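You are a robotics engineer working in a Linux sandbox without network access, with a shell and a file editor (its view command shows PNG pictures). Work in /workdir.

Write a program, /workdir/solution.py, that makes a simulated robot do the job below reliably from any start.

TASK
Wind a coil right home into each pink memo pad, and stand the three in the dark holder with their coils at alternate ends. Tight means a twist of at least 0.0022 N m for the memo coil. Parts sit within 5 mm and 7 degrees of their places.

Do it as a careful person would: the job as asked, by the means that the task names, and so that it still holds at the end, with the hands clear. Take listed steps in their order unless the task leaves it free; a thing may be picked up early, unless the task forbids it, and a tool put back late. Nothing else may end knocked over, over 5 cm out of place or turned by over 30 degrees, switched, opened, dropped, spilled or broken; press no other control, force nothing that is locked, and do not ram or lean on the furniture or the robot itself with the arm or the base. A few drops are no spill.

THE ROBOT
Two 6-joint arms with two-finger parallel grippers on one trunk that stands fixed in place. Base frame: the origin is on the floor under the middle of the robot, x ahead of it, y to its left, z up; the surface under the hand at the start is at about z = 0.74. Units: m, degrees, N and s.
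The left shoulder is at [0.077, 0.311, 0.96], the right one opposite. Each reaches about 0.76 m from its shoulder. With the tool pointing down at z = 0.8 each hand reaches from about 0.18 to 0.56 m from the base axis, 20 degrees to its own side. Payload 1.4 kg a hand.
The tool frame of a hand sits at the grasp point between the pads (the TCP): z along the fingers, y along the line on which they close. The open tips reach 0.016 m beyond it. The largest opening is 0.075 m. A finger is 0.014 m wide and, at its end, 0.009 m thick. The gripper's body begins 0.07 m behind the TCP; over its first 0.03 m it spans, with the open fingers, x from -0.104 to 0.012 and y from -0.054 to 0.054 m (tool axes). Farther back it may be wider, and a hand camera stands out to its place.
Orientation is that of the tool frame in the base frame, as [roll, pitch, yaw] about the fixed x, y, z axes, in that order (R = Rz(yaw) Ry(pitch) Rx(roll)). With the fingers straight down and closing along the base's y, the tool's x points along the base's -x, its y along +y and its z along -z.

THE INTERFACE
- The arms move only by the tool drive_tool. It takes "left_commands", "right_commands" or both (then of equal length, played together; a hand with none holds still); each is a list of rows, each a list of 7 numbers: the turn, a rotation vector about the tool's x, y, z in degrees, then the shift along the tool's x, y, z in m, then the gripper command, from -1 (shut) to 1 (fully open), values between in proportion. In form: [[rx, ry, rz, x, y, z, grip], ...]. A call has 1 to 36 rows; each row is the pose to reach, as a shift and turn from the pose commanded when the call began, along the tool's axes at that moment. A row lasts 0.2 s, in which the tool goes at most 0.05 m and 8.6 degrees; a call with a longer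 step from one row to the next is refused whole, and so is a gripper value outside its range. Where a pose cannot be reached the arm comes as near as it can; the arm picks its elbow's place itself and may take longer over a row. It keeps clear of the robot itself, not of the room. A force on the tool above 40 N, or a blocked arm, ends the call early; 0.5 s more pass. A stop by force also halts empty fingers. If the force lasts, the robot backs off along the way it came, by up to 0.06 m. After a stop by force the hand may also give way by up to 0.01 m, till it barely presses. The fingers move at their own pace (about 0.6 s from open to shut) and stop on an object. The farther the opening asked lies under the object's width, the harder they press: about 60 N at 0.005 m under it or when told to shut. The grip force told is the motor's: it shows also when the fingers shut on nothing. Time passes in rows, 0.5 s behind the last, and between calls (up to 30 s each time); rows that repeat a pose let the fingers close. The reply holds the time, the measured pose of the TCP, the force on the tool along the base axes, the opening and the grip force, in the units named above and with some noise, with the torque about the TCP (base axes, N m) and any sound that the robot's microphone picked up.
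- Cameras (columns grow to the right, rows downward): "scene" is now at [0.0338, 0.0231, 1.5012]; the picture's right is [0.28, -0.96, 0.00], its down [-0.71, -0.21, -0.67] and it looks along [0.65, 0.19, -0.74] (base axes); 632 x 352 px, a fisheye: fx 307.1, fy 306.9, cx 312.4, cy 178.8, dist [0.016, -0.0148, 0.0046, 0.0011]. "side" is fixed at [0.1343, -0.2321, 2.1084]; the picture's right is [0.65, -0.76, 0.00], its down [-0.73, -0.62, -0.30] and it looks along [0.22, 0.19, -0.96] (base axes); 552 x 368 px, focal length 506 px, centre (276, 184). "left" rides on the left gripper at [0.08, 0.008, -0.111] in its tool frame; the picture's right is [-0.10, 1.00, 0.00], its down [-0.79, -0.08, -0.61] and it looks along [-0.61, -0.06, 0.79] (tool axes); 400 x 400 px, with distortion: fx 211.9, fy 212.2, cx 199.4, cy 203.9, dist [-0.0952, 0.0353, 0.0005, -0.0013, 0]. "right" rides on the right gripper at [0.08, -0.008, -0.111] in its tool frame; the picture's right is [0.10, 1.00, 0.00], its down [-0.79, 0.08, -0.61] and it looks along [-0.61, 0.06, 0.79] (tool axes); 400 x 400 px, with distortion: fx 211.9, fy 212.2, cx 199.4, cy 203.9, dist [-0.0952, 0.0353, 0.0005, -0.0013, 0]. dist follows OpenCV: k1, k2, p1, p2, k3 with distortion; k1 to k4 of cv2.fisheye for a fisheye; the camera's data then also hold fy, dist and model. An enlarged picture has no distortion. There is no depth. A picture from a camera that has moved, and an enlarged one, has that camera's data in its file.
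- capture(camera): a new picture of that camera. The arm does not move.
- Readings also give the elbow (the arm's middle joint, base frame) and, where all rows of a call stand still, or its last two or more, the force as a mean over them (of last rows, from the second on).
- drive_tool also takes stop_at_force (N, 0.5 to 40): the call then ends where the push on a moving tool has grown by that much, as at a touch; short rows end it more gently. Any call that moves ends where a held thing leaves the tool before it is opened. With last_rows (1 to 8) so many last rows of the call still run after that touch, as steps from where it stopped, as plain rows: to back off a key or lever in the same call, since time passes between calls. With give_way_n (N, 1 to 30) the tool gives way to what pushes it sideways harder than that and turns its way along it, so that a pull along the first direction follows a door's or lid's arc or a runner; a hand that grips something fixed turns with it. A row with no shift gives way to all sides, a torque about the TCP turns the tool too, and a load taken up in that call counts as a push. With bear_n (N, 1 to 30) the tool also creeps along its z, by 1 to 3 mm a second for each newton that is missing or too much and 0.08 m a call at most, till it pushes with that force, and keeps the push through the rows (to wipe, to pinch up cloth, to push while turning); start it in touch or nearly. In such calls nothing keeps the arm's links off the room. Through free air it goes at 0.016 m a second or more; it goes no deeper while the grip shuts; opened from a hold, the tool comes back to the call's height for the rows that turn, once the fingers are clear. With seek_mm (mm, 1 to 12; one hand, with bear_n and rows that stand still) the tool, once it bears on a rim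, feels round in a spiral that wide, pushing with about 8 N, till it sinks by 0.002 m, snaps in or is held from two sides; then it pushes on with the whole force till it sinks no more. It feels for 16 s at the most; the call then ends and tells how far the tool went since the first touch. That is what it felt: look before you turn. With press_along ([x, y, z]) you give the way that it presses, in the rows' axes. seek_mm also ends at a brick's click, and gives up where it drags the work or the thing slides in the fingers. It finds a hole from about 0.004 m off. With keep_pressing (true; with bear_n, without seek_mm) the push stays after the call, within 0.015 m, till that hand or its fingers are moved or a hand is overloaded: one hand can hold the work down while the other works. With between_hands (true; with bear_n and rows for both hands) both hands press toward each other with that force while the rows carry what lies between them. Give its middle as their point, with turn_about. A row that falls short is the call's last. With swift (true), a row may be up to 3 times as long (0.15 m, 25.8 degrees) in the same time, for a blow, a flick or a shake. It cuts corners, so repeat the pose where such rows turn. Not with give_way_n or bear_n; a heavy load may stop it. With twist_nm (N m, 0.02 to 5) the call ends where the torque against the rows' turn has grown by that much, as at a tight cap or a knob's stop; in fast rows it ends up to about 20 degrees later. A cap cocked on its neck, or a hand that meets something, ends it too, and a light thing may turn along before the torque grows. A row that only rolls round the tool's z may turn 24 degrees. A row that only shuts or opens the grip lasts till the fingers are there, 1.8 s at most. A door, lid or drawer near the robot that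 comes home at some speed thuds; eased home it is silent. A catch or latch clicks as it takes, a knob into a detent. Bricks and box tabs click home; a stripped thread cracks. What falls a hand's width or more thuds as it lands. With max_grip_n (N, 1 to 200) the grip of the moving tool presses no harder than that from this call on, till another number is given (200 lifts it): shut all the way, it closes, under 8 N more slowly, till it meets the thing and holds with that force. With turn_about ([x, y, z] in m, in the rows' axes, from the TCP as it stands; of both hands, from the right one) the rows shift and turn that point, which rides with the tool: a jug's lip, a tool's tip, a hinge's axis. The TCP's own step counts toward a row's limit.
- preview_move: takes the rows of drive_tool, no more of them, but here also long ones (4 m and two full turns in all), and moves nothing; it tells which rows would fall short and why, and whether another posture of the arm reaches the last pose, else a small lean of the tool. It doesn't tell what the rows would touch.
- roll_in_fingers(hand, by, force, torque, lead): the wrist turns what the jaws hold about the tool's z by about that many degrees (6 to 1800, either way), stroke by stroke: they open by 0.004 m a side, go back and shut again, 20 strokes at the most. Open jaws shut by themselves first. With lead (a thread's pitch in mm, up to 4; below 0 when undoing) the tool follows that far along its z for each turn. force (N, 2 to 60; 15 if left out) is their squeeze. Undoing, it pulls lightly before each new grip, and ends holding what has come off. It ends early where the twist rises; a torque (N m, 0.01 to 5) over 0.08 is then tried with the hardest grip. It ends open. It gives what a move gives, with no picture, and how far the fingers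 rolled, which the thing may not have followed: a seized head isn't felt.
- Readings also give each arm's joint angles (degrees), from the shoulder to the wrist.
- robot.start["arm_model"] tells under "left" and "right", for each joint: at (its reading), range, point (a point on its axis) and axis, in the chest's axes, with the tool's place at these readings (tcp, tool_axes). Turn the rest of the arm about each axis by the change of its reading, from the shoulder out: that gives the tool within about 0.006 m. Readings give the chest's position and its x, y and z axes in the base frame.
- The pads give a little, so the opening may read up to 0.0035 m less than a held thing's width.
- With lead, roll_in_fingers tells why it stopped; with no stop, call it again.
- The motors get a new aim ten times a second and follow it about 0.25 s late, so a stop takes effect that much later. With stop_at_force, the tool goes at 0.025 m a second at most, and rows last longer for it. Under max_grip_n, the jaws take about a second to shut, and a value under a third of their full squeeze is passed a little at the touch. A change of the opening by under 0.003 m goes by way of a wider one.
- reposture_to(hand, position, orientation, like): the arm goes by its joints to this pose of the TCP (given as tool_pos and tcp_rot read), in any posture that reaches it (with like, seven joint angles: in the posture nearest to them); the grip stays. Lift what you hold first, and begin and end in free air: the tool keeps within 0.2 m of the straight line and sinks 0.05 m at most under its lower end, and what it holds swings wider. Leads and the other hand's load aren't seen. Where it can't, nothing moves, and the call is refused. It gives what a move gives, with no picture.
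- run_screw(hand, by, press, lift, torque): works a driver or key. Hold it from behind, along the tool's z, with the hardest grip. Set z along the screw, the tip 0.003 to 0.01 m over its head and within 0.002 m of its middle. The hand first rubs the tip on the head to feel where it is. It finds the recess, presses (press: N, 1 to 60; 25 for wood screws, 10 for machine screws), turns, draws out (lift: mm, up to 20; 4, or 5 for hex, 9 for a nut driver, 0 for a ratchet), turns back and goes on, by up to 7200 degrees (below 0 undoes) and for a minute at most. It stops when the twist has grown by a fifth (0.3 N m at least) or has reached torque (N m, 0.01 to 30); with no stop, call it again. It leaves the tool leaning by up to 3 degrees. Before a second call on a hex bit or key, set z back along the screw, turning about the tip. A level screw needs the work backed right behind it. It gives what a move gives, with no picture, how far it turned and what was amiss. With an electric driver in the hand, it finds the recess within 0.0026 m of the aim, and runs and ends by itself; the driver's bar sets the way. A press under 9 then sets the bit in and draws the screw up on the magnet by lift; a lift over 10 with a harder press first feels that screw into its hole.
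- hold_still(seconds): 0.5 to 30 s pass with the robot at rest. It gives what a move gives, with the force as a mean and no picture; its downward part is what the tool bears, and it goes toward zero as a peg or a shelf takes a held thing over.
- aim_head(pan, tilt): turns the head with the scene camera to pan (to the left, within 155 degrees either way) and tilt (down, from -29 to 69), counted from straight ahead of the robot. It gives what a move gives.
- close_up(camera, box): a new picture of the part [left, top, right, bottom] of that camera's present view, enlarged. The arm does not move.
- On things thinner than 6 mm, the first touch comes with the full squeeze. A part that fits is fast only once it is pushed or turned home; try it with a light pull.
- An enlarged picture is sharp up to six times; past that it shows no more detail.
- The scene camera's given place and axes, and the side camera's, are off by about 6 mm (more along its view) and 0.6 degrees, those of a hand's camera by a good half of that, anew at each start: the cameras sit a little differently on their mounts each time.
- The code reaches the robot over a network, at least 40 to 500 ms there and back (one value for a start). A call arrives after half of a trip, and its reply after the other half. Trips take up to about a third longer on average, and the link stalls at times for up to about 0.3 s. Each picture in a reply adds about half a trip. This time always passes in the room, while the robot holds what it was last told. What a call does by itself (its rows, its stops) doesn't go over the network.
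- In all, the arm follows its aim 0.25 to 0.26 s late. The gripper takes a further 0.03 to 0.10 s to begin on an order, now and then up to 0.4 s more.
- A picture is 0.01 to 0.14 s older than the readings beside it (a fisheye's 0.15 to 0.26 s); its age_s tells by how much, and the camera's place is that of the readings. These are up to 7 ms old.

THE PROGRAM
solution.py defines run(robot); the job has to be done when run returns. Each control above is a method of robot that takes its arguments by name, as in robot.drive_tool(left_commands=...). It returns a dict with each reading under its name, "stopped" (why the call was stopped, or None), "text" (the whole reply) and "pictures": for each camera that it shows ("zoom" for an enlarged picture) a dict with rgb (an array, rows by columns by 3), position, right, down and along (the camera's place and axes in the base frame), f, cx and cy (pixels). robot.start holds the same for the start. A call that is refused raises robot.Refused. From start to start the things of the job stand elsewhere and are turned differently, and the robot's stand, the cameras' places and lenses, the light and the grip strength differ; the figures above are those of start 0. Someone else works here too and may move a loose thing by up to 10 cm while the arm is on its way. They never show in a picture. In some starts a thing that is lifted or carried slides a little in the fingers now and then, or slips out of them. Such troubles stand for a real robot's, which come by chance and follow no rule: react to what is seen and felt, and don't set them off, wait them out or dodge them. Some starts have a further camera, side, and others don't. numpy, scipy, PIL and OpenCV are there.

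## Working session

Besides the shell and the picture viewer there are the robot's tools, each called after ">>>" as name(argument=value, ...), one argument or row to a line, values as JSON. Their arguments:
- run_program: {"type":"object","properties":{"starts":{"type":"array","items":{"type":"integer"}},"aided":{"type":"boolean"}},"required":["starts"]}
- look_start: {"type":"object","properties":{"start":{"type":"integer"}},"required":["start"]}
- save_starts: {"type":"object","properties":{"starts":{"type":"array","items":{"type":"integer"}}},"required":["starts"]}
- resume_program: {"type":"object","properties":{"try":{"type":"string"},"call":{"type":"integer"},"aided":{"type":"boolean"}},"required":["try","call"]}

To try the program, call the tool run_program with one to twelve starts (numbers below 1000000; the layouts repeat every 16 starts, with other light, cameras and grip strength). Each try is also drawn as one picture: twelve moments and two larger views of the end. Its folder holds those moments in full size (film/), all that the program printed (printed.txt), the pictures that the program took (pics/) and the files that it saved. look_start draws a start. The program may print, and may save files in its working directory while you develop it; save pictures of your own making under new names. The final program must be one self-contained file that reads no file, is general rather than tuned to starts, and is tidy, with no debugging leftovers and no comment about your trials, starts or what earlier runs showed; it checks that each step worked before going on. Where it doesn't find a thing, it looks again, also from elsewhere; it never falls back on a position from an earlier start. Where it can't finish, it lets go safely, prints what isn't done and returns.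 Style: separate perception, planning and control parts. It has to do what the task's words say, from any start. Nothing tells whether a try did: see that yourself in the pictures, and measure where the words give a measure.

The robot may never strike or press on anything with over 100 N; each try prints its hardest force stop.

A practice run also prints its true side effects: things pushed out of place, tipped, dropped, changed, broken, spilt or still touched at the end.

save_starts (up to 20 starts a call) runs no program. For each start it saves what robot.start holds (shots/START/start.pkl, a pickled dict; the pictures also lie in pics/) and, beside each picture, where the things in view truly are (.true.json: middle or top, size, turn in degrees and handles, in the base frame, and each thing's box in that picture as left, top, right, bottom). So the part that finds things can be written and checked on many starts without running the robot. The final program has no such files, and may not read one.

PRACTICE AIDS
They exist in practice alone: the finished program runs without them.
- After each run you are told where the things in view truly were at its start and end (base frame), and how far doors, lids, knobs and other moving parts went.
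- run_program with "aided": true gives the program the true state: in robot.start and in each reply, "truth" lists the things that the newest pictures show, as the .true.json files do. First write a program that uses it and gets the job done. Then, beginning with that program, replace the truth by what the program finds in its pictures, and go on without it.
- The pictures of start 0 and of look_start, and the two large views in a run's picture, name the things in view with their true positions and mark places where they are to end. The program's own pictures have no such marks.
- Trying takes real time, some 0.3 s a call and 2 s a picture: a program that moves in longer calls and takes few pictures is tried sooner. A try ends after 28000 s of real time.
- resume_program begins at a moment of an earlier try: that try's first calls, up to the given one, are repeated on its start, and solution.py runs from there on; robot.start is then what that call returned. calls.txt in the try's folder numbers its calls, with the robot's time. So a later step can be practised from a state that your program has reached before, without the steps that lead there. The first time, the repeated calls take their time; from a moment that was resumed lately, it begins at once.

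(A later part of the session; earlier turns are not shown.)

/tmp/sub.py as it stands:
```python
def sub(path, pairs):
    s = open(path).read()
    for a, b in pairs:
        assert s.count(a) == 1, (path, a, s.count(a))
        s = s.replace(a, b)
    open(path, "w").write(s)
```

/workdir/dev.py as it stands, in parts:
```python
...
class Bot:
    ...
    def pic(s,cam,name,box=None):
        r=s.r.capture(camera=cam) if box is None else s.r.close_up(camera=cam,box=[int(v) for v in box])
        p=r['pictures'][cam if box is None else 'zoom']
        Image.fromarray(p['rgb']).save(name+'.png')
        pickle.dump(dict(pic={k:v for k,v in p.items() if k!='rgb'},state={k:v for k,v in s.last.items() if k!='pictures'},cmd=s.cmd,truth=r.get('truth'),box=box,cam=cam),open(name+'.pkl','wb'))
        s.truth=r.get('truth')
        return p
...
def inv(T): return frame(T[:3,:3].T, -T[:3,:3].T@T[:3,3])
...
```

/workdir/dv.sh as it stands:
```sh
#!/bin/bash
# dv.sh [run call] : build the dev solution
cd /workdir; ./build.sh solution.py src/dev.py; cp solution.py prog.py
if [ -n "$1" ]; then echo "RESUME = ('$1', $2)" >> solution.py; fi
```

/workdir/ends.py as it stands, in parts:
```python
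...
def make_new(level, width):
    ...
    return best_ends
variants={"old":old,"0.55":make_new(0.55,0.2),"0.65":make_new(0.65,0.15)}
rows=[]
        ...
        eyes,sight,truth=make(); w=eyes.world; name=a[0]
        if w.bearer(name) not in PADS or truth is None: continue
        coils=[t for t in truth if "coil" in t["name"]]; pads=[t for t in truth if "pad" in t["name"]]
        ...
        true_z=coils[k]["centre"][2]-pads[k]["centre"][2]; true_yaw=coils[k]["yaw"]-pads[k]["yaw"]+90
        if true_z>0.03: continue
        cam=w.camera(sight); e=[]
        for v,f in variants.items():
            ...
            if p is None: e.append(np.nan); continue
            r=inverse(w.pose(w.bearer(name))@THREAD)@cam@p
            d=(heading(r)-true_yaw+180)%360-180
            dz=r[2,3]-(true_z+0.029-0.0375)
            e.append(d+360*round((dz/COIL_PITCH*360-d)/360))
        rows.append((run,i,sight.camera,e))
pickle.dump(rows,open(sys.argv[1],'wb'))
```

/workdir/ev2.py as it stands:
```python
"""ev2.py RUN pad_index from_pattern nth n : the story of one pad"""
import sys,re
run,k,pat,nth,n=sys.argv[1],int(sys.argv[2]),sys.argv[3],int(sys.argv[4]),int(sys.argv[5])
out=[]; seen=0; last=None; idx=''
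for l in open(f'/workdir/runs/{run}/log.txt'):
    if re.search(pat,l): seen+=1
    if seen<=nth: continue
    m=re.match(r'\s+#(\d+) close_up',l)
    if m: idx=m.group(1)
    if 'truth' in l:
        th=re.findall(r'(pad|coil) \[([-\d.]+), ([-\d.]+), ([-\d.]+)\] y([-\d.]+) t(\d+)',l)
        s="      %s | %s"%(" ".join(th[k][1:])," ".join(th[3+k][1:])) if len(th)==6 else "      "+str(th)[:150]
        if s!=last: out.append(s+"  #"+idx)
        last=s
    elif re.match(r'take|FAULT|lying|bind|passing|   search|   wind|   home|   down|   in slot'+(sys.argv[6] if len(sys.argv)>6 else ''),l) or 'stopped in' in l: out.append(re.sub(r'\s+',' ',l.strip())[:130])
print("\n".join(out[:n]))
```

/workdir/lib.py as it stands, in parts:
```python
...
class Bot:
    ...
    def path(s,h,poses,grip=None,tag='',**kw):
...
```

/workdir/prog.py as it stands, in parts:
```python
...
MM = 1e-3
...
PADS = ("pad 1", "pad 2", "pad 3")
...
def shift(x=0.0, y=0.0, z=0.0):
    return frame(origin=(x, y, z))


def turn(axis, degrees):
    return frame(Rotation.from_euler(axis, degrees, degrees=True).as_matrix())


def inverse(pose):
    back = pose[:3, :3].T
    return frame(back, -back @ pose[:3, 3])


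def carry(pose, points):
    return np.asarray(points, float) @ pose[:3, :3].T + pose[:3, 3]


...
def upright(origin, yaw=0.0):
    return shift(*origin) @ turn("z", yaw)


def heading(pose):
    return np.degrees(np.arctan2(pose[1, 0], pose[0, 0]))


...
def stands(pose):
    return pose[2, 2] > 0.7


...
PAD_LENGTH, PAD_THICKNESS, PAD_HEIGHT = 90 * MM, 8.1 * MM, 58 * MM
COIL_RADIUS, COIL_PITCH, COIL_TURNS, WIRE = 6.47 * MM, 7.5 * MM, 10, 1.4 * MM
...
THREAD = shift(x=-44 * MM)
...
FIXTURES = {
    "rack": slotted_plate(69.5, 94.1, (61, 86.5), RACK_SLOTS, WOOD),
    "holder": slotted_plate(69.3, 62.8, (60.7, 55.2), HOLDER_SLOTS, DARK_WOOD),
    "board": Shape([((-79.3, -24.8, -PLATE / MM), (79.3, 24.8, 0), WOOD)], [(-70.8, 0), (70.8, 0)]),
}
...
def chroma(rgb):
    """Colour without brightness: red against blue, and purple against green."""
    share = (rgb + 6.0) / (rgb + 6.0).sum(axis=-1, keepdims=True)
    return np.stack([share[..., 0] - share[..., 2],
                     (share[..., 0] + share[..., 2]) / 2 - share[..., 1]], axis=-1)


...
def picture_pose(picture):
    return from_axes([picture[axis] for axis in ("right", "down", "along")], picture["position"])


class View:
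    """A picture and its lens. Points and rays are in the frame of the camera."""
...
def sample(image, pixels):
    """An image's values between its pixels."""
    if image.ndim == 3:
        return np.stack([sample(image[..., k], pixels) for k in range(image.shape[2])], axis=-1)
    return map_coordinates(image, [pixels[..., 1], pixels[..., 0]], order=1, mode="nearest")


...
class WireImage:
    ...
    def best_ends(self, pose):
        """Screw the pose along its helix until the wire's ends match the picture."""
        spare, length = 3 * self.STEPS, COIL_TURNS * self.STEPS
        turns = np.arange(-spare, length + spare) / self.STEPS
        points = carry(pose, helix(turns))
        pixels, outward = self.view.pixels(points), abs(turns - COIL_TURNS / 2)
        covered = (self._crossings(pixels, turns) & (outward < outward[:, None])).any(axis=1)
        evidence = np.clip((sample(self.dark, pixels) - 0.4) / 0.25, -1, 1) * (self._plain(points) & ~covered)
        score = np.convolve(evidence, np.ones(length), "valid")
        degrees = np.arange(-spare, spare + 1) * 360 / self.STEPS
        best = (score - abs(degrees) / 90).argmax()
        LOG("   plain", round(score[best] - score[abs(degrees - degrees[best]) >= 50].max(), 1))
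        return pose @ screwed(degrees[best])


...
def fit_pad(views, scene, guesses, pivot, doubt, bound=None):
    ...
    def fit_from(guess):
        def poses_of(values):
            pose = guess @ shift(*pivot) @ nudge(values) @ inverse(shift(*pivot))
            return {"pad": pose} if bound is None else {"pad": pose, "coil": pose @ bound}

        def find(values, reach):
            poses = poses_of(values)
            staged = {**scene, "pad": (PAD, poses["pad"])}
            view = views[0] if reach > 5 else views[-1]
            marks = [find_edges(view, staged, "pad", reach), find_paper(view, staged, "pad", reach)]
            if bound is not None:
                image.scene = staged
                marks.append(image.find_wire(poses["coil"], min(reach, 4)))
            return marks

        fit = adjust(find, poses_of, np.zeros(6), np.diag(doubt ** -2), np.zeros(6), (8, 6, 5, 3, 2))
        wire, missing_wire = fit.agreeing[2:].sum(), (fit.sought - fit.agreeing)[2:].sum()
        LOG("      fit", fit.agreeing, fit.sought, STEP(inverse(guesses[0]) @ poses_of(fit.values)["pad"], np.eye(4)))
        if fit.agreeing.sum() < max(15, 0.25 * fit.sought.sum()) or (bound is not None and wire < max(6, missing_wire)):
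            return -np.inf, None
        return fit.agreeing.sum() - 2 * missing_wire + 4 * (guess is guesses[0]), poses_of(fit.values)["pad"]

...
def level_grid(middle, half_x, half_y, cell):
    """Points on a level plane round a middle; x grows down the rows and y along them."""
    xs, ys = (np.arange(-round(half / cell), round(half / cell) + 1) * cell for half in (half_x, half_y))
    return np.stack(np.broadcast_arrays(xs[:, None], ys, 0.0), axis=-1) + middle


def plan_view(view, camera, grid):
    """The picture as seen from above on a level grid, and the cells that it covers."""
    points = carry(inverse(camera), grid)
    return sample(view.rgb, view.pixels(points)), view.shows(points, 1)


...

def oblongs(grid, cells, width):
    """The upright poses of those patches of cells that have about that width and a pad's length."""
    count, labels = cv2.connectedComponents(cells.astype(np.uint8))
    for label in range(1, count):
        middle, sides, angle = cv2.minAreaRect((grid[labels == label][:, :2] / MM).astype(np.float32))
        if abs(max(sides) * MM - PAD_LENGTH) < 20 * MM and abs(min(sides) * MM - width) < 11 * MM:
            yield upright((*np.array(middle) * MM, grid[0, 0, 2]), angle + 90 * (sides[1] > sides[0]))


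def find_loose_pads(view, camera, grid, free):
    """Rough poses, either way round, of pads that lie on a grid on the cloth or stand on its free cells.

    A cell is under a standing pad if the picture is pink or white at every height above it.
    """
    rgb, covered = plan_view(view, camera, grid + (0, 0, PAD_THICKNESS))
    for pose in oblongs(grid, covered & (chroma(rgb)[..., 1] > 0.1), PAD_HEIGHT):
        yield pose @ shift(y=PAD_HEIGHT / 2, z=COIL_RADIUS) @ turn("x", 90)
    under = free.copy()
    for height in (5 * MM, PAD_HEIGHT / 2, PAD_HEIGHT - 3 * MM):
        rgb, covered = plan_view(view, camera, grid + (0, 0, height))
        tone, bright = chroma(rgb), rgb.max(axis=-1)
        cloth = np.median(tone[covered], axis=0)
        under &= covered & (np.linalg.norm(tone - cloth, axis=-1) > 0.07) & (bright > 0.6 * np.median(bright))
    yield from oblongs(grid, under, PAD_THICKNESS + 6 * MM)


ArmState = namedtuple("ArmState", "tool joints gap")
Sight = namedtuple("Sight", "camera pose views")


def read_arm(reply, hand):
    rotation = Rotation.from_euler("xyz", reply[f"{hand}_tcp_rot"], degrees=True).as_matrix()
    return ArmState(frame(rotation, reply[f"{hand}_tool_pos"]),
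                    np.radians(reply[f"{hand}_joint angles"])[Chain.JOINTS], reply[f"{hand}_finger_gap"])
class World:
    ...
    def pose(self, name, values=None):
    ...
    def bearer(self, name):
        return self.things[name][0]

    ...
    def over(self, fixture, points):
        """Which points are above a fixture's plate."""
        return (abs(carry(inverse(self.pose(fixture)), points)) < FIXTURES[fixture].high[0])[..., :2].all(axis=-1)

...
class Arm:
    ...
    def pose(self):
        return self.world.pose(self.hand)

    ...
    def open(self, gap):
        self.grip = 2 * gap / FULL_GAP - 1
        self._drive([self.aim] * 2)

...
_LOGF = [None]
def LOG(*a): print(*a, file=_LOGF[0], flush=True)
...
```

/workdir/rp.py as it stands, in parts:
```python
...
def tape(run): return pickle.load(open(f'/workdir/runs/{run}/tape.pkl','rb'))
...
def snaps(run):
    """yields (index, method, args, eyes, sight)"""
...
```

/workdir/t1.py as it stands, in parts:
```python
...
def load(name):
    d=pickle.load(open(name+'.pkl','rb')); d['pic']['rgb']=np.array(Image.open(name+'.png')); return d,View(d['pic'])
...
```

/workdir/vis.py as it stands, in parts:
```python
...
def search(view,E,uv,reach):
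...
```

```bash
cd /workdir && python3 - <<'E'
s=open('ends.py').read()
s=s.replace('''if w.bearer(name) not in PADS or truth is None: continue''','''if truth is None: continue''')
s=s.replace('''        if true_z>0.03: continue\n''','''        if w.bearer(name) in PADS and true_z<=0.03: continue\n''')
s=s.replace('''            r=inverse(w.pose(w.bearer(name))@THREAD)@cam@p
            d=(heading(r)-true_yaw+180)%360-180
            dz=r[2,3]-(true_z+0.029-0.0375)
''','''            r=cam@p
            d=(heading(r)-coils[k]["yaw"]-90+180)%360-180
            dz=r[2,3]-(coils[k]["centre"][2]-0.0375)
''')
s=s.replace("rows.append((run,i,sight.camera,e))","rows.append((run,i,w.bearer(name)[:3],e))").replace('"0.55":make_new(0.55,0.2)','"0.6":make_new(0.6,0.15)')
open('ends2.py','w').write(s)
E
(timeout 570 python3 ends2.py /tmp/e_a.pkl 027_start12 027_start2 027_start0 027_start1 027_start4 027_start5 & timeout 570 python3 ends2.py /tmp/e_b.pkl 027_start13 027_start14 027_start15 027_start10 027_start22 027_start3; wait); cat > /tmp/es.py <<'E'
import pickle,numpy as np
rows=pickle.load(open('/tmp/e_a.pkl','rb'))+pickle.load(open('/tmp/e_b.pkl','rb'))
for cam in sorted({r[2] for r in rows}):
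    E=np.array([r[3] for r in rows if r[2]==cam]); print(cam,len(E),'nan',np.isnan(E).sum(0),'median',np.nanmedian(E,0).round(),'>20',(abs(E)>20).sum(0),'>45',(abs(E)>45).sum(0),'>90',(abs(E)>90).sum(0))
for r in [r for r in rows if abs(r[3][2])>45][:25]: print(r[:3],np.round(r[3]))
E
python3 /tmp/es.py
```

```text
boa 36 nan [0 0 0] median [10. 10. 10.] >20 [6 6 6] >45 [6 6 6] >90 [6 6 6]
lef 158 nan [0 0 0] median [19. 10. 10.] >20 [54 23 25] >45 [23 23 25] >90 [22 22 24]
pad 113 nan [0 0 0] median [8. 7. 7.] >20 [31 25 23] >45 [22 22 22] >90 [22 22 22]
('027_start12', 33, 'boa') [-349. -349. -349.]
('027_start12', 40, 'lef') [-350. -350. -350.]
('027_start12', 43, 'lef') [-330. -330. -330.]
('027_start12', 56, 'lef') [-329. -339. -339.]
('027_start12', 60, 'lef') [-330. -340. -340.]
('027_start12', 63, 'pad') [-329. -339. -339.]
('027_start12', 77, 'pad') [-350. -350. -350.]
('027_start12', 91, 'pad') [-350. -350. -350.]
('027_start12', 105, 'pad') [-349. -349. -349.]
('027_start12', 168, 'boa') [-348. -348. -348.]
('027_start12', 175, 'lef') [-350. -350. -350.]
('027_start12', 178, 'lef') [-351. -351. -351.]
('027_start12', 183, 'lef') [-350. -350. -350.]
('027_start12', 187, 'lef') [-350. -350. -350.]
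('027_start12', 191, 'lef') [-341. -341. -351.]
('027_start12', 194, 'pad') [-341. -341. -351.]
('027_start12', 208, 'pad') [-350. -350. -350.]
('027_start12', 222, 'pad') [-349. -349. -349.]
('027_start12', 277, 'boa') [-358. -348. -348.]
('027_start12', 283, 'lef') [-349. -349. -349.]
('027_start12', 286, 'lef') [-349. -349. -349.]
('027_start12', 300, 'lef') [-349. -349. -349.]
('027_start12', 321, 'pad') [-349. -349. -349.]
('027_start12', 335, 'pad') [-353. -353. -353.]
('027_start1', 35, 'boa') [-350. -350. -350.]
```

```bash
cd /workdir && python3 - <<'E'
import pickle,numpy as np
rows=pickle.load(open('/tmp/e_a.pkl','rb'))+pickle.load(open('/tmp/e_b.pkl','rb'))
for r in rows:
    e=np.array(r[3]); m=(e+180)%360-180
    if abs(m[1:]).max()>25 or np.ptp(e)>100: print(r[:3],np.round(e))
E
for s in 0 12 14; do echo == $s; k=1; [ $s != 0 ] && k=2; python3 ev2.py 027_start$s $k "FAULT.*pad $((k+1))" 0 14 "|   see pad"; done
```

```text
('027_start12', 43, 'lef') [-330. -330. -330.]
('027_start0', 80, 'pad') [38. 28. 18.]
('027_start0', 94, 'pad') [28. 28. 18.]
('027_start0', 108, 'pad') [37. 27. 27.]
('027_start14', 42, 'lef') [79. 89. 89.]
('027_start22', 178, 'lef') [ 14.  14. 104.]
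('027_start3', 150, 'lef') [ 10.  10. 110.]
== 0
FAULT slip pad 2 19 25 [ 0.43 -0.26 0.83 1.05 19.86 -0.05]
      0.407 -0.229 0.752 169.0 90 | 0.452 -0.227 0.759 168.0 90  #729
search pad 2 [ 404.76 -254.73 747.76] 168.69007110595703 False
see pad 2 deg [-2.26 -6.03 0.18] mm [-0.79 1.76 2.41]
lying the fallen pad right [ 0.41 -0.22 0.76 -11.19 36.36 -1.04] [ 0.32 0.02 0.76 90. 30. 0. ]
see pad 2 deg [ 0.35 -4.02 0.47] mm [-2.61 2.26 2.08]
      0.322 0.012 0.746 -92.0 90 | 0.311 0.056 0.747 -92.0 90  #755
see pad 2 deg [ 1.22 -0.58 -0.63] mm [ 2.3 -2.91 -1.48]
lying the fallen pad left [ 0.32 0.02 0.75 -90.63 -1.22 0.57] [ 0.33 -0.01 0.75 -20. 0. 0. ]
see pad 2 deg [0.33 0.66 0.4 ] mm [-1.21 -1.67 0.27]
      0.341 -0.01 0.746 -22.0 90 | 0.296 -0.005 0.747 -22.0 90  #775
see pad 2 deg [ 0.28 1.68 -0.91] mm [ 2.92 1.28 -1.43]
lying the fallen pad's coil left [ 0.28 -0.03 0.75 -110.92 -24.67 -1.67] [ 0.31 0.04 0.81 -110.92 65. -0. ]
see pad 2 deg [ 0.68 -0.58 -0.1 ] mm [0.2 0.92 3.1 ]
== 12
FAULT tip pad 3 0.08697770971487939 -20
      0.317 -0.027 0.746 -58.0 90 | 0.284 0.004 0.747 -58.0 90  #550
search pad 3 [294.44 -32.53 744.2 ] 123.69006347656249 False
see pad 3 deg [ 2.19 -1.87 179.79] mm [48.99 31.92 -4.29]
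lying the fallen pad left [ 0.32 -0.02 0.75 -56.49 -1.77 -0.5 ] [ 0.34 -0.01 0.75 -20. 0. 0. ]
see pad 3 deg [-0.02 -0.12 0.5 ] mm [-2.04 -0.07 4.53]
      0.341 -0.017 0.746 -24.0 90 | 0.296 -0.01 0.747 -24.0 90  #570
see pad 3 deg [ 0.18 1.83 -1.72] mm [ 3.6 0.32 -1.5 ]
lying the fallen pad's coil left [ 0.29 -0.03 0.75 -111.73 -24.52 -1.77] [ 0.31 0.04 0.81 -111.73 65. -0. ]
see pad 3 deg [ 0.52 -0.46 -0.32] mm [0.89 0.55 5.72]
      0.303 0.073 0.769 104.0 0 | 0.313 0.03 0.785 -94.0 0  #588
see pad 3 deg [-0.38 0.57 -0.78] mm [-0.42 -3.54 -2.31]
take pad 3 right [ 0. 0. 0.04 -0. 10. 0. ]
see pad 3 deg [ 0.82 -0.02 -4.83] mm [-2.05 2.56 5.69]
== 14
FAULT tip pad 3 0.25265726168887265 -20
      0.358 0.108 0.746 -15.0 90 | 0.313 0.108 0.747 -15.0 90  #430
search pad 3 [348.08 83.35 743.12] 165.37911987304688 False
see pad 3 deg [ -2.68 0.47 -179.74] mm [14.96 56.06 -3.44]
lying the fallen pad right [ 0.36 0.11 0.75 165.62 1.73 0.14] [ 0.34 -0.01 0.75 160. 0. 0. ]
see pad 3 deg [ 0.05 0.82 -0. ] mm [-1.25 2.39 2.64]
      0.337 -0.01 0.746 -21.0 90 | 0.292 -0.005 0.747 -21.0 90  #449
see pad 3 deg [0.55 2.37 0.15] mm [-1.56 3.14 -0.66]
lying the fallen pad's coil left [ 0.28 -0.03 0.75 -109.86 -24.71 -2.42] [ 0.3 0.04 0.81 -109.86 65. 0. ]
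see pad 3 deg [ 0.76 -1.16 -0.24] mm [ 0.88 -1.5 4.53]
      0.35 0.019 0.769 -23.0 0 | 0.309 0.036 0.78 -93.0 0  #465
see pad 3 deg [-0.23 -0.32 -1.49] mm [ 1.82 -5.77 2.4 ]
take pad 3 right [ 0. 0. 0.04 -0. 10. 0. ]
see pad 3 deg [ 0.19 0.65 -0.14] mm [ 0.35 6.67 -1.66]
```

```bash
cd /workdir && sed -n '1025,1062p' runs/027_start14/log.txt | grep -v "capture\|      fit" | sed -E 's/truth.*(pad \[[^;]*; coil)/\1/' | cut -c1-170; echo; sed -n '1785,1809p' runs/027_start0/log.txt | grep -v "capture\|      fit" | cut -c1-200 | tail -12;  sed -n '1955,1973p' runs/027_start0/log.txt | grep -v "capture\|      fit" | cut -c1-200 | tail -12
```

```text
   see pad 3 deg [-0.13 -0.23  0.19] mm [-0.38 -0.17  0.07]
      drive left 11 deg [-0.37 -0.13 -0.08] mm [ 0.09 -1.81  1.2 ] [-0.3 -0.3 -0.1] 0.0279 
      drive left 2 deg [-0.08 -0.15 -0.02] mm [ 0.76 -1.67  0.24] [-2.2  1.   0.3] 0.0279 
      drive left 2 deg [-0.06  0.15 -0.02] mm [-0.44 -1.17 -1.36] [-1.09 -0.13  0.04] 0.0193 
      drive left 2 deg [-0.16  0.06 -0.04] mm [ 0.56 -1.67  0.24] [-1.31  0.07 -0.61] 0.0333 
      drive left 8 deg [ 0.1   0.09 -0.08] mm [ 1.23 -1.18 -0.63] [-0.5 -0.1  0.5] 0.0333 
      drive left 17 deg [-0.3  -0.02  0.24] mm [ 0.14 -0.79 -0.09] [-0.67 -0.31 -0.42] 0.0333 
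      drive right 4 deg [-0.06  0.13  0.12] mm [ 0.04  0.88 -0.61] [-0.37  0.36 -0.15] 0.0213 
      #412 close_up {'camera': 'scene', 'box': [186, 133, 309, 256]}
        pad [0.516, 0.185, 0.781] y-1.0 t0 f0.752; coil [0.469, -0.203, 0.792] y-69.0 t0 f0.754; coil [0.471, 0.131, 0.792] y-70.0 t0 f0.754; coil [0.472, 0.186, 0.792] y
passing left [0.35 0.02 0.74] -59.99999999999999
      drive right 4 deg [-0.06  0.13  0.12] mm [ 0.14  0.98 -0.61] [0.22 0.25 0.01] 0.0213 
take pad 3 left [ 0.    0.    0.04 -0.   10.    0.  ]
      drive left 2 deg [-0.3  -0.02  0.04] mm [-0.56 -0.49  0.01] [0.33 0.17 0.02] 0.0279 
      drive left 16 deg [-0.31  0.43 -0.37] mm [ 0.09 -1.4   1.73] [0.1 0.3 0.8] 0.0279 
      #417 close_up {'camera': 'left', 'box': [121, 59, 270, 208]}
        pad [0.516, 0.185, 0.781] y-1.0 t0 f0.752; coil [0.469, -0.203, 0.792] y-69.0 t0 f0.754; coil [0.471, 0.131, 0.792] y-70.0 t0 f0.754; coil [0.472, 0.186, 0.792] y
   observe left 365 436 deg [ 0.02 -0.09  0.05] mm [ 0.01 -0.64  0.05]
   see pad 3 deg [-0.02  0.01  0.05] mm [-0.01 -0.08 -0.  ]
      drive left 11 deg [-0.29  0.23 -0.26] mm [ 0.55 -1.26  1.05] [0.3 0.1 0.1] 0.0279 
      drive left 2 deg [-0.28  0.33 -0.16] mm [ 0.53 -1.55  0.68] [ 0.  -0.4  1. ] 0.0279 
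      drive left 2 deg [-0.    0.01  0.  ] mm [ 0.53 -1.05  0.08] [0.38 0.03 0.18] 0.0073 
      drive left 8 deg [ 0.01  0.1  -0.1 ] mm [ 0.05 -1.19 -1.77] [-0.1 -0.7 -0.5] 0.0073 
FAULT tip pad 3 0.25265726168887265 -20
      drive left 13 deg [ 0.3  -0.03  0.09] mm [ 0.72 -0.56 -0.21] [-1.3  0.4 -1.3] 0.0073 
      drive left 2 deg [0.02 0.04 0.22] mm [ 0.32  0.24 -0.91] [ 0.29 -0.3  -0.19] 0.0239 
      drive left 4 deg [ 0.09 -0.08  0.14] mm [ 0.92 -0.76 -0.01] [ 0.   -0.04 -0.13] 0.0004 
      drive left 2 deg [ 0.09 -0.08  0.14] mm [ 0.82 -0.76 -0.01] [ 0.12  0.29 -0.09] 0.0143 
      drive left 8 deg [ 0.02  0.1  -0.  ] mm [ 0.5  -0.38 -1.65] [-0.1 -0.3 -0.7] 0.0143 
      drive left 15 deg [-0.15 -0.2   0.3 ] mm [ 1.58 -0.29  0.47] [-0.86  0.07  0.  ] 0.0143 

      #717 close_up {'camera': 'right', 'box': [118, 39, 294, 216]}
        truth  pad [0.514, -0.304, 0.781] y-1.0 t0 f0.752;  pad [0.351, 0.018, 0.769] y-82.0 t0 f0.74;  pad [0.514, -0.236, 0.781] y0.0 t0 f0.752; coil [0.47, -0.304, 0.792] y-89.0 t0 f0.754; coil [0.
   observe right 130 169 deg [-0.17  0.06  0.06] mm [-1.7  -1.39 -0.59]
   see pad 2 deg [0.17 0.38 0.04] mm [ 0.54  2.86 -1.44]
      drive right 11 deg [-0.19 -0.28 -0.18] mm [ 0.45 -0.3   0.64] [-0.1  0.3  0.1] 0.028 
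      drive right 2 deg [-0.12 -0.07 -0.11] mm [ 0.05  0.1  -0.26] [-0.01 -0.03  0.03] 0.007 
      drive right 10 deg [-0.01  0.09  0.23] mm [-1.1   0.32 -1.69] [ 1.1 -0.6 -0.8] 0.007 
FAULT slip pad 2 19 25 [ 0.43 -0.26  0.83  1.05 19.86 -0.05]
      drive right 16 deg [0.01 0.26 0.19] mm [-0.12 -0.67 -2.38] [-1.2 -0.9 -0.9] 0.007 
      drive right 8 deg [-0.06 -0.11 -0.28] mm [ 1.64 -1.56 -1.31] [-1.5  0.1  0.5] 0.0131 
      drive right 4 deg [-0.15 -0.21 -0.02] mm [ 1.84 -1.06 -1.41] [-0.22  0.32  0.25] 0.0001 
      drive right 2 deg [-0.15 -0.21 -0.02] mm [ 1.74 -1.36 -1.81] [0.21 0.19 0.21] 0.0139 
      #799 close_up {'camera': 'left', 'box': [116, 61, 267, 212]}
        truth  pad [0.514, -0.304, 0.781] y-1.0 t0 f0.752;  pad [0.268, 0.029, 0.769] y-172.0 t0 f0.74;  pad [0.514, -0.236, 0.781] y0.0 t0 f0.752; coil [0.47, -0.304, 0.792] y-89.0 t0 f0.754; coil [0
   observe left 217 251 deg [ 0.07 -0.34 -0.39] mm [-0.03  0.06  1.31]
   see pad 2 deg [-0.7   0.32 -0.54] mm [ 1.55  2.66 -4.63]
      drive left 12 deg [ 0.2  -0.37  0.07] mm [-0.58  1.77  0.55] [-1.1 -0.2  0. ] 0.0274 
      drive left 2 deg [ 0.24 -0.28 -0.03] mm [-1.18  2.02  0.04] [-0.2  0.8  0.8] 0.0274 
      drive left 2 deg [ 0.2  -0.37  0.07] mm [-0.65  2.54  0.46] [-0.2  1.  -0.1] 0.0274 
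      drive left 2 deg [ 0.16 -0.46 -0.13] mm [-0.12  1.69  0.33] [-0.7  0.6 -0.3] 0.0274 
      drive left 2 deg [ 0.16 -0.46 -0.13] mm [0.17 1.36 0.36] [ 0.9  0.7 -0.3] 0.0274 
      drive left 2 deg [ 0.07 -0.2  -0.18] mm [-1.03  1.46 -1.34] [ 0.22 -0.06 -0.06] 0.0 
      drive left 2 deg [ 0.03 -0.29 -0.08] mm [-0.03  1.46 -0.54] [-0.83  0.49  0.12] 0.0141 
```

```bash
cd /workdir && python3 - <<'E'
import pickle,glob,numpy as np
n=0
for f in sorted(glob.glob('runs/027_*/tape.pkl')+glob.glob('runs/019_*/tape.pkl')):
    try: t=pickle.load(open(f,'rb'))
    except Exception: continue
    last={}; tprev=0
    for i,(name,kw,r) in enumerate(t):
        if name=='drive_tool':
            h='left' if 'left_commands' in kw else 'right'; rows=kw[h+'_commands']; g=rows[-1][6]; gap=r[h+'_finger_gap']
            if g!=last.get(h) and h in last:
                n+=1
                want=(g+1)/2*0.075
                if (g>-1 and abs(gap-want)>0.002) or (g==-1 and not(gap<0.001 or .0065<gap<.0085 or .0125<gap<.015 or .055<gap<.059)):
                    print(f.split('/')[1],i,h,len(rows),round(want,4),gap,'dt',round(r['time_s']-tprev,2),r[h+'_grasp_force'],kw.get('max_grip_n'))
            last[h]=g
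        if 'time_s' in r: tprev=r['time_s']
print(n)
E
python3 ev2.py 027_start0 1 "FAULT.*pad 2" 0 30 | tail -20
```

```text
019_start15 442 right 2 0.0 0.0088 dt 2.4 18.8 20
019_start17 480 right 2 0.0 0.0087 dt 2.3 16.7 20
027_start14 406 left 2 0.0 0.0193 dt 1.9 21.2 20
027_start4 643 right 2 0.022 0.0241 dt 3.0 0.0 None
027_start5 797 left 2 0.028 0.0304 dt 2.8 0.1 None
3198
take pad 2 left [ 0. 0. 0.04 -0. 10. 0. ]
search pad 2 [268.84 33.22 741.44] 8.972628593444822 True
take pad 2 right [ 0. 0. 0.04 180. 20. 0. ]
      0.37 -0.271 0.823 180.0 1 | 0.414 -0.271 0.838 -75.0 1  #834
      0.518 -0.269 0.816 -180.0 0 | 0.562 -0.269 0.831 -75.0 0  #837
      0.522 -0.271 0.806 -180.0 0 | 0.566 -0.271 0.821 -75.0 0  #844
      0.522 -0.271 0.808 180.0 0 | 0.565 -0.271 0.823 -75.0 0  #856
      0.521 -0.271 0.807 180.0 0 | 0.565 -0.271 0.822 -75.0 0  #860
      0.521 -0.271 0.806 180.0 0 | 0.565 -0.271 0.821 -75.0 0  #865
      0.521 -0.27 0.806 -180.0 0 | 0.565 -0.27 0.821 -75.0 0  #872
      0.52 -0.27 0.791 -180.0 0 | 0.564 -0.27 0.806 -75.0 0  #876
down [-1.41 -0.79 -0.35]
      0.516 -0.27 0.781 -180.0 0 | 0.56 -0.27 0.796 -75.0 0  #886
in slot deg [0.09 0.02 0.11] mm [-0.55 -0.49 -0. ]
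bind coil 1 pad 1 Strokes(lean=15, first=90, last=-110)
wind 49 -37 200
wind -37 -38 200
home -52
bind coil 2 pad 2 Strokes(lean=15, first=70, last=-70)
      0.518 -0.27 0.781 -179.0 0 | 0.562 -0.269 0.793 144.0 0  #926
```

```bash
cd /workdir && python3 - <<'E'
import re,glob,numpy as np
rows=[]
for f in sorted(glob.glob('runs/027_*/log.txt')+glob.glob('runs/021_*/log.txt')+glob.glob('runs/019_*/log.txt')):
    fits=[]; idx=0
    for l in open(f):
        m=re.match(r'\s+#(\d+) close_up',l)
        if m: idx=int(m.group(1)); fits=[]
        m=re.match(r'\s+fit \[([\d\s]+)\] \[([\d\s]+)\]',l)
        if m: fits.append((np.array(m.group(1).split(),int),np.array(m.group(2).split(),int)))
        if l.startswith('   see pad') and fits:
            def sc(p):
                a,s=p; wire=a[2:].sum(); miss=(s-a)[2:].sum()
                if a.sum()<max(15,.25*s.sum()) or (len(a)>2 and wire<max(6,miss)): return -1e9
                return a.sum()-2*miss
            a,s=max(fits,key=sc); rows.append((a[:2].sum()/max(1,s[:2].sum()),f.split('/')[1],idx,a,s)); fits=[]
rows.sort(key=lambda r:r[0])
print(len(rows),np.percentile([r[0] for r in rows],[0.5,1,2,5,25,50]).round(2))
for r in rows[:22]: print(round(r[0],2),*r[1:])
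E
```

```text
2629 [0.28 0.31 0.34 0.37 0.58 0.79]
0.0 027_start0 793 [  0   0 100] [ 84  25 156]
0.06 027_start12 596 [ 11   0 109] [103  93 203]
0.06 027_start12 602 [ 0 12 70] [108  95  77]
0.1 027_start0 799 [12  5 49] [80 95 74]
0.26 019_start18 431 [15 23 93] [52 95 95]
0.26 027_start0 645 [ 8 28 81] [48 91 84]
0.26 027_start2 506 [ 7 31 70] [49 95 79]
0.27 027_start0 477 [14 22 85] [52 83 86]
0.27 027_start13 361 [18 36 49] [107  95  49]
0.27 019_start14 439 [12 26 88] [46 95 90]
0.27 019_start23 491 [16 24 91] [52 95 91]
0.27 021_start38 453 [15 24 90] [47 95 92]
0.28 021_start40 456 [16 23 90] [56 84 92]
0.28 027_start13 509 [15 27 86] [59 91 87]
0.29 019_start22 420 [20 23 89] [56 93 91]
0.29 021_start42 452 [15 28 69] [53 95 71]
0.29 027_start2 532 [11 31 67] [49 95 78]
0.29 021_start39 441 [12 31 85] [51 95 87]
0.3 019_start16 464 [ 21  22 100] [ 50  95 103]
0.3 027_start2 537 [ 9 34 69] [50 95 79]
0.3 021_start44 496 [20 23 88] [58 86 89]
0.3 027_start1 433 [17 25 81] [52 87 83]
```

```bash
cd /workdir && python3 - <<'E'
import re,glob,numpy as np
for f in sorted(glob.glob('runs/027_*/log.txt')):
    L=open(f).read().split('\n')
    for i,l in enumerate(L):
        if l.startswith("lying the fallen pad's coil"):
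            j=i+1; dz=None; seq=[]; shut=False
            while j<len(L) and not re.match('take|lying|passing|bind',L[j]):
                m=re.match(r'   see pad.*mm \[(.*)\]',L[j])
                if m and dz is None: dz=m.group(1).split()[2]
                m=re.match(r'\s+drive \w+ (\d+) deg \[.*?\] mm \[(.*?)\] \[(.*?)\] ([\d.]+)',L[j])
                if m and .011<float(m.group(4))<.016: seq.append("%s:%.0fmm/%.0fN"%(m.group(1),float(m.group(2).split()[2]),float(m.group(3).split()[2])))
                if 'truth' in L[j]: tr=L[j]
                if seq and 'truth' in L[j]: break
                j+=1
            th=re.findall(r'(pad|coil) \[([-\d.]+), ([-\d.]+), ([-\d.]+)\] y([-\d.]+) t(\d+)',tr)
            p=[t for t in th if t[0]=='pad' and float(t[3])<.775]
            print(f.split('/')[1][4:],l.split()[5],re.search(r'\[(.*?)\]',l).group(1).split()[3],'dz',dz,' '.join(seq),[t[4:] for t in p])
E
```

```text
start0 left -109.89 dz 1.36 2:1mm/1N 23:-0mm/-0N 4:0mm/1N 4:1mm/2N 4:3mm/2N 4:4mm/3N 4:5mm/3N [('-23.0', '0')]
start0 left -110.16 dz 2.32 2:0mm/1N 23:-0mm/-0N 4:1mm/0N 4:0mm/1N 4:1mm/1N 4:2mm/2N 4:3mm/3N 4:4mm/3N 4:5mm/5N [('162.0', '0')]
start0 left -110.92 dz 3.1 2:1mm/2N 23:-0mm/-0N 4:-0mm/0N 4:1mm/2N 4:2mm/3N 4:3mm/4N [('-172.0', '0')]
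start1 left -109.95 dz 3.01 2:3mm/1N 23:1mm/-1N 4:1mm/0N 4:1mm/1N 4:2mm/2N 4:3mm/2N 4:5mm/3N [('-23.0', '0')]
start12 left -109.97 dz 5.07 2:5mm/7N 24:0mm/0N 4:2mm/2N 4:3mm/3N 4:4mm/3N 4:5mm/4N [('-26.0', '0')]
start12 left -111.73 dz 5.72 2:2mm/3N 23:-0mm/-0N 4:0mm/1N 4:1mm/2N 4:2mm/3N [('104.0', '0')]
start12 left -111.02 dz 5.38 2:2mm/2N 23:-0mm/-0N 4:0mm/-0N 4:-0mm/0N 4:-0mm/-0N 4:0mm/1N 4:2mm/1N 4:2mm/4N [('-37.0', '0')]
start13 right 90.18 dz 0.9 2:1mm/-0N 23:-1mm/0N 4:0mm/0N 4:-0mm/0N 4:1mm/2N 4:2mm/3N 4:4mm/4N [('0.0', '0')]
start13 right 89.88 dz -0.34 2:0mm/0N 23:-1mm/0N 4:-1mm/0N 4:-1mm/0N 4:0mm/2N 4:1mm/3N 4:3mm/4N 4:4mm/4N [('0.0', '0')]
start14 left -109.86 dz 4.53 2:2mm/4N 23:2mm/0N 4:3mm/2N 4:4mm/2N 4:5mm/5N [('-23.0', '0')]
start15 left -109.47 dz -1.27 2:0mm/0N 24:-2mm/-0N 4:-1mm/-0N 4:-1mm/-1N 4:-1mm/1N 4:0mm/3N 4:2mm/3N 4:3mm/3N 4:4mm/4N [('161.0', '0')]
start15 left -89.7 dz 0.65 2:-1mm/-0N 24:-0mm/0N 4:-1mm/0N 4:-0mm/1N 4:1mm/1N 4:3mm/3N 4:4mm/4N [('-5.0', '0')]
start2 left -106.79 dz 4.89 2:1mm/1N 23:1mm/-0N 4:1mm/1N 4:1mm/2N 4:3mm/2N 4:4mm/4N [('164.0', '0')]
start2 left -110.01 dz 1.05 2:1mm/0N 23:-1mm/0N 4:-1mm/-0N 4:-0mm/1N 4:1mm/2N 4:2mm/3N 4:3mm/4N [('-26.0', '0')]
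start5 right 111.29 dz 13.95 2:0mm/0N 25:1mm/-0N 4:1mm/0N 4:1mm/1N 4:2mm/2N 4:4mm/3N 4:5mm/4N [('17.0', '0')]
start5 right 111.67 dz 8.08 2:-0mm/0N 25:-1mm/0N 4:-0mm/-0N 4:0mm/0N 4:-0mm/0N 4:1mm/2N 4:3mm/3N 4:3mm/3N 4:5mm/4N 4:6mm/5N [('18.0', '0')]
```

```bash
cd /workdir && python3 - <<'E'
import sys; sys.path.insert(0,'/tmp')
from sub import sub
s=open('src/p2_perception.py').read()
sub('src/p2_perception.py',[
('''(sample(self.dark, pixels) - 0.4) / 0.25''','''(sample(self.dark, pixels) - 0.6) / 0.15'''),
('''        if fit.agreeing.sum() < max(15, 0.25 * fit.sought.sum()) or (bound is not None and wire < max(6, missing_wire)):
''','''        if (fit.agreeing.sum() < max(15, 0.25 * fit.sought.sum()) or fit.agreeing[:2].sum() < 0.17 * fit.sought[:2].sum()
                or (bound is not None and wire < max(6, missing_wire))):
'''),
])
s=open('src/p3_world.py').read()
a=s.index('def oblongs('); b=s.index('ArmState = ')
s=s[:a]+'''def oblongs(grid, cells, width):
    """Upright poses, the best first, at which an oblong of a pad's length and that width matches a patch of cells."""
    offsets, yaws = level_grid((0, 0, 0), 0.066, 0.066, grid[1, 0, 0] - grid[0, 0, 0]), range(-90, 90, 3)
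    scores = np.zeros((len(yaws), *cells.shape))
    for score, yaw in zip(scores, yaws):
        outside = (abs(carry(turn("z", -yaw), offsets))[..., :2] - (PAD_LENGTH / 2, width / 2)).max(axis=-1)
        inside, ring = outside < 0, (outside > 4 * MM) & (outside < 10 * MM)
        score += cv2.filter2D(cells.astype(np.float32), -1, inside / inside.sum() - ring / ring.sum())
    while scores.max() > 0.5:
        best, row, column = np.unravel_index(scores.argmax(), scores.shape)
        LOG("   oblong", width, scores.max())
        yield upright(grid[row, column], yaws[best])
        scores[:, np.linalg.norm(grid - grid[row, column], axis=-1) < 30 * MM] = 0


def find_loose_pads(view, camera, grid, free):
    """Rough poses, either way round, of pads that lie on a grid on the cloth or stand on its free cells.

    A cell is under a standing pad if the picture is pink or white at every height above it.
    """
    rgb, covered = plan_view(view, camera, grid + (0, 0, PAD_THICKNESS))
    for pose in oblongs(grid, covered & (chroma(rgb)[..., 1] > 0.1), PAD_HEIGHT):
        yield pose @ shift(y=PAD_HEIGHT / 2, z=COIL_RADIUS) @ turn("x", 90)
    under = free.copy()
    for height in (5 * MM, PAD_HEIGHT / 2, PAD_HEIGHT - 3 * MM):
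        rgb, covered = plan_view(view, camera, grid + (0, 0, height))
        tone, bright = chroma(rgb), rgb.max(axis=-1)
        cloth = np.median(tone[covered], axis=0)
        under &= covered & (np.linalg.norm(tone - cloth, axis=-1) > 0.07) & (bright > 0.6 * np.median(bright))
    yield from oblongs(grid, under, PAD_THICKNESS)


'''+s[b:]
open('src/p3_world.py','w').write(s)
E
cat > srch.py <<'E'
"""srch.py RUN... : replay every head-camera search offline"""
import sys, rp, prog, pickle, numpy as np, cv2, io, time
from prog import *
for run in sys.argv[1:]:
    t=rp.tape(run); sn=list(rp.snaps(run))
    for i,(name,kw,r) in enumerate(t):
        if name=='capture' and kw['camera']=='scene' and i>60:
            j,m,a,make=[s for s in sn if s[0]>i][0] if any(s[0]>i for s in sn) else sn[-1]
            eyes,_,_=make(); w=eyes.world; pad=a[0]; truth=t[i+1][2]['truth']
            pads=[x for x in truth if 'pad' in x['name']]
            pose=picture_pose(rp.pic(t,i)); w.playing='scene'
            sight=Sight("scene",pose,[View(rp.pic(t,k),pose) for k in (i,i+1)])
            view,camera=sight.views[-1],w.camera(sight)
            mid=carry(camera,np.linalg.inv(view.basis)[:,2]) if False else None
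            loose=[x for x in pads if x['centre'][2]<0.775]
            c=loose[0]['centre'] if loose else w.pose(pad)[:3,3]
            grid = level_grid((c[0]+.01,c[1]-.03, w.pose("table")[2, 3]), 0.16, 0.16, 1.5 * MM)
            free=~np.any([w.over(f, grid) for f in FIXTURES], axis=0)
            buf=io.StringIO(); prog._LOGF[0]=buf; t0=time.time()
            cands=list(find_loose_pads(view,camera,grid,free)); sc=[float(l.split()[-1]) for l in buf.getvalue().splitlines()]
            out=[]
            for p,s in zip(cands,sc):
                m=carry(p,(0,0,PAD_HEIGHT/2))
                d=np.linalg.norm(m[:2]-c[:2])*1e3
                out.append("%s%.2f d%.0f a%.0f"%("S" if stands(p) else "L",s,d,(heading(p)-loose[0]['yaw']+90)%180-90 if loose else 0))
            print(run[4:],i,[(x['centre'],x['tilt']) for x in loose],out,"%.1fs"%(time.time()-t0))
E
./dv.sh; timeout 570 python3 srch.py $(cd runs; ls -d 027_*) 2>&1 | cut -c1-200
```

```text
start0 424 [([0.373, -0.099, 0.746], 90)] ['L1.00 d4 a2'] 1.2s
start0 590 [([0.386, -0.057, 0.746], 90)] ['L0.88 d6 a2', 'L0.61 d36 a2'] 1.1s
start0 728 [([0.407, -0.229, 0.752], 90)] ['L0.92 d5 a-1', 'L0.55 d28 a-1', 'L0.52 d34 a-1'] 1.2s
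start0 810 [([0.268, 0.029, 0.769], 0)] ['S0.89 d5 a1', 'S0.63 d174 a82', 'S0.62 d27 a1', 'S0.55 d152 a82', 'S0.52 d34 a1'] 1.2s
start1 416 [([0.374, -0.088, 0.769], 0)] ['S0.78 d4 a1', 'S0.63 d27 a1'] 1.2s
start1 474 [([0.369, 0.079, 0.769], 0)] ['S0.85 d8 a2', 'S0.66 d37 a8', 'S0.60 d23 a-1'] 1.2s
start1 549 [([0.323, -0.002, 0.746], 90)] ['L1.00 d7 a-1', 'L0.50 d30 a-1', 'S0.54 d30 a-4', 'S0.54 d10 a-1'] 1.2s
start10 360 [([0.312, 0.07, 0.769], 0)] ['S0.90 d3 a2', 'S0.67 d236 a-58', 'S0.60 d32 a2', 'S0.53 d143 a-58', 'S0.53 d29 a-1'] 1.1s
start10 424 [([0.34, 0.236, 0.769], 0)] ['S0.88 d10 a3', 'S0.61 d22 a3', 'S0.58 d39 a6'] 1.1s
start10 445 [([0.34, 0.236, 0.769], 0)] ['S0.88 d12 a0', 'S0.62 d20 a0', 'S0.55 d41 a6'] 0.9s
start10 466 [([0.34, 0.236, 0.769], 0)] ['S0.87 d10 a3', 'S0.61 d22 a0', 'S0.56 d39 a6'] 1.0s
start10 487 [([0.34, 0.236, 0.769], 0)] ['S0.88 d10 a3', 'S0.61 d22 a0', 'S0.56 d39 a6'] 1.0s
start12 403 [([0.374, -0.153, 0.746], 90)] ['L1.00 d13 a1'] 1.0s
start12 549 [([0.317, -0.027, 0.746], 90)] ['L0.99 d11 a1', 'L0.50 d23 a1', 'S0.52 d21 a4', 'S0.51 d19 a-2'] 1.0s
start12 610 [([0.303, 0.073, 0.769], 0)] ['S0.75 d17 a1'] 0.9s
start12 677 [([0.326, 0.004, 0.746], 90)] ['L0.99 d11 a2', 'S0.57 d15 a-1'] 1.0s
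start13 354 [([0.31, 0.065, 0.769], 0)] ['S0.91 d2 a2', 'S0.60 d29 a2', 'S0.54 d31 a-1', 'S0.52 d243 a-37'] 1.0s
start13 456 [([0.33, 0.003, 0.746], 90)] ['L0.92 d5 a2', 'L0.60 d32 a-1'] 0.9s
start13 568 [([0.339, 0.161, 0.746], 90)] ['L0.92 d6 a2', 'L0.60 d34 a-1', 'S0.54 d9 a2', 'S0.53 d26 a2'] 0.8s
start14 352 [([0.361, 0.048, 0.769], 0)] ['S0.86 d2 a1', 'S0.57 d30 a1'] 1.0s
start14 411 [] ['S0.58 d130 a0'] 1.1s
start14 429 [([0.358, 0.108, 0.746], 90)] ['L0.99 d4 a0'] 1.0s
start14 536 [([0.365, 0.106, 0.769], 0)] ['S0.86 d4 a1', 'S0.60 d28 a1', 'S0.50 d34 a1'] 1.0s
start15 359 [([0.33, 0.123, 0.769], 0)] ['S0.92 d10 a0', 'S0.66 d20 a0', 'S0.62 d40 a6'] 1.1s
start15 412 [([0.326, 0.08, 0.746], 90)] ['L0.94 d9 a-2', 'L0.58 d36 a1', 'S0.52 d19 a1', 'S0.52 d34 a1'] 1.2s
start15 544 [([0.265, 0.008, 0.746], 90)] ['L1.00 d12 a-2', 'L0.50 d27 a-2', 'L0.50 d37 a-2', 'S0.61 d8 a-2', 'S0.59 d34 a-2'] 1.2s
start2 400 [([0.373, -0.186, 0.769], 0)] ['S0.85 d6 a0', 'S0.63 d25 a0', 'S0.62 d36 a-6'] 1.0s
start2 461 [([0.357, 0.062, 0.746], 90)] ['L0.98 d5 a-2'] 0.9s
start2 492 [([0.28, 0.114, 0.769], 0)] ['S0.92 d5 a1', 'S0.58 d36 a-2', 'S0.57 d27 a-2'] 1.0s
start2 608 [([0.363, -0.167, 0.746], 90)] ['L1.00 d7 a0', 'L0.51 d24 a-3', 'L0.50 d37 a0', 'S0.50 d31 a-3'] 0.8s
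start22 392 [([0.37, 0.002, 0.769], 0)] ['S0.89 d27 a0', 'S0.63 d5 a0', 'S0.54 d58 a0'] 0.8s
start22 413 [([0.37, 0.002, 0.769], 0)] ['S0.86 d24 a0', 'S0.65 d7 a0', 'S0.55 d54 a0'] 0.8s
start22 434 [([0.37, 0.002, 0.769], 0)] ['S0.86 d24 a0', 'S0.65 d7 a0', 'S0.55 d55 a0'] 1.0s
start22 455 [([0.37, 0.002, 0.769], 0)] ['S0.85 d24 a0', 'S0.66 d7 a0', 'S0.53 d55 a0'] 0.8s
start3 356 [([0.375, 0.064, 0.769], 0)] ['S0.87 d6 a2', 'S0.66 d36 a8', 'S0.57 d27 a-1'] 0.8s
start3 413 [([0.432, 0.164, 0.754], 89)] ['L0.94 d8 a0', 'L0.55 d28 a3', 'L0.54 d35 a0'] 0.8s
start3 435 [([0.432, 0.164, 0.754], 89)] ['L0.95 d8 a0', 'L0.55 d28 a3', 'L0.54 d35 a0'] 0.8s
start3 440 [([0.432, 0.164, 0.754], 89)] ['L0.95 d8 a0', 'L0.55 d28 a0', 'L0.54 d35 a0'] 0.9s
start3 445 [([0.432, 0.164, 0.754], 89)] ['L0.95 d8 a0', 'L0.55 d28 a0', 'L0.54 d35 a0'] 0.8s
start4 385 [([0.368, -0.147, 0.769], 0)] ['S0.86 d7 a-1', 'S0.61 d23 a-1', 'S0.56 d37 a-10'] 1.1s
start4 439 [([0.373, 0.092, 0.769], 0)] ['S0.86 d3 a1', 'S0.60 d29 a1', 'S0.54 d32 a4'] 1.1s
start4 518 [([0.361, -0.061, 0.769], 0)] ['S0.91 d10 a1', 'S0.59 d38 a-2', 'S0.55 d24 a-2'] 1.1s
start5 376 [([0.386, 0.047, 0.746], 90)] ['L0.92 d7 a0', 'L0.60 d33 a0', 'S0.53 d19 a3'] 1.0s
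start5 442 [([0.338, 0.004, 0.746], 90)] ['L0.94 d6 a1', 'L0.58 d25 a1'] 0.8s
start5 478 [([0.338, 0.003, 0.746], 90)] ['L0.93 d6 a1', 'L0.59 d25 a1'] 0.8s
start5 586 [([0.359, -0.144, 0.769], 0)] ['S0.74 d14 a2', 'S0.58 d43 a2'] 0.8s
start5 641 [([0.392, 0.032, 0.746], 90)] ['L0.93 d9 a1', 'L0.60 d38 a-2', 'S0.57 d10 a4'] 0.8s
start5 710 [([0.338, 0.001, 0.746], 90)] ['L0.93 d9 a2', 'L0.59 d22 a2'] 0.9s
start5 769 [([0.337, 0.002, 0.746], 90)] ['L0.93 d8 a1', 'L0.58 d23 a1'] 0.9s
```

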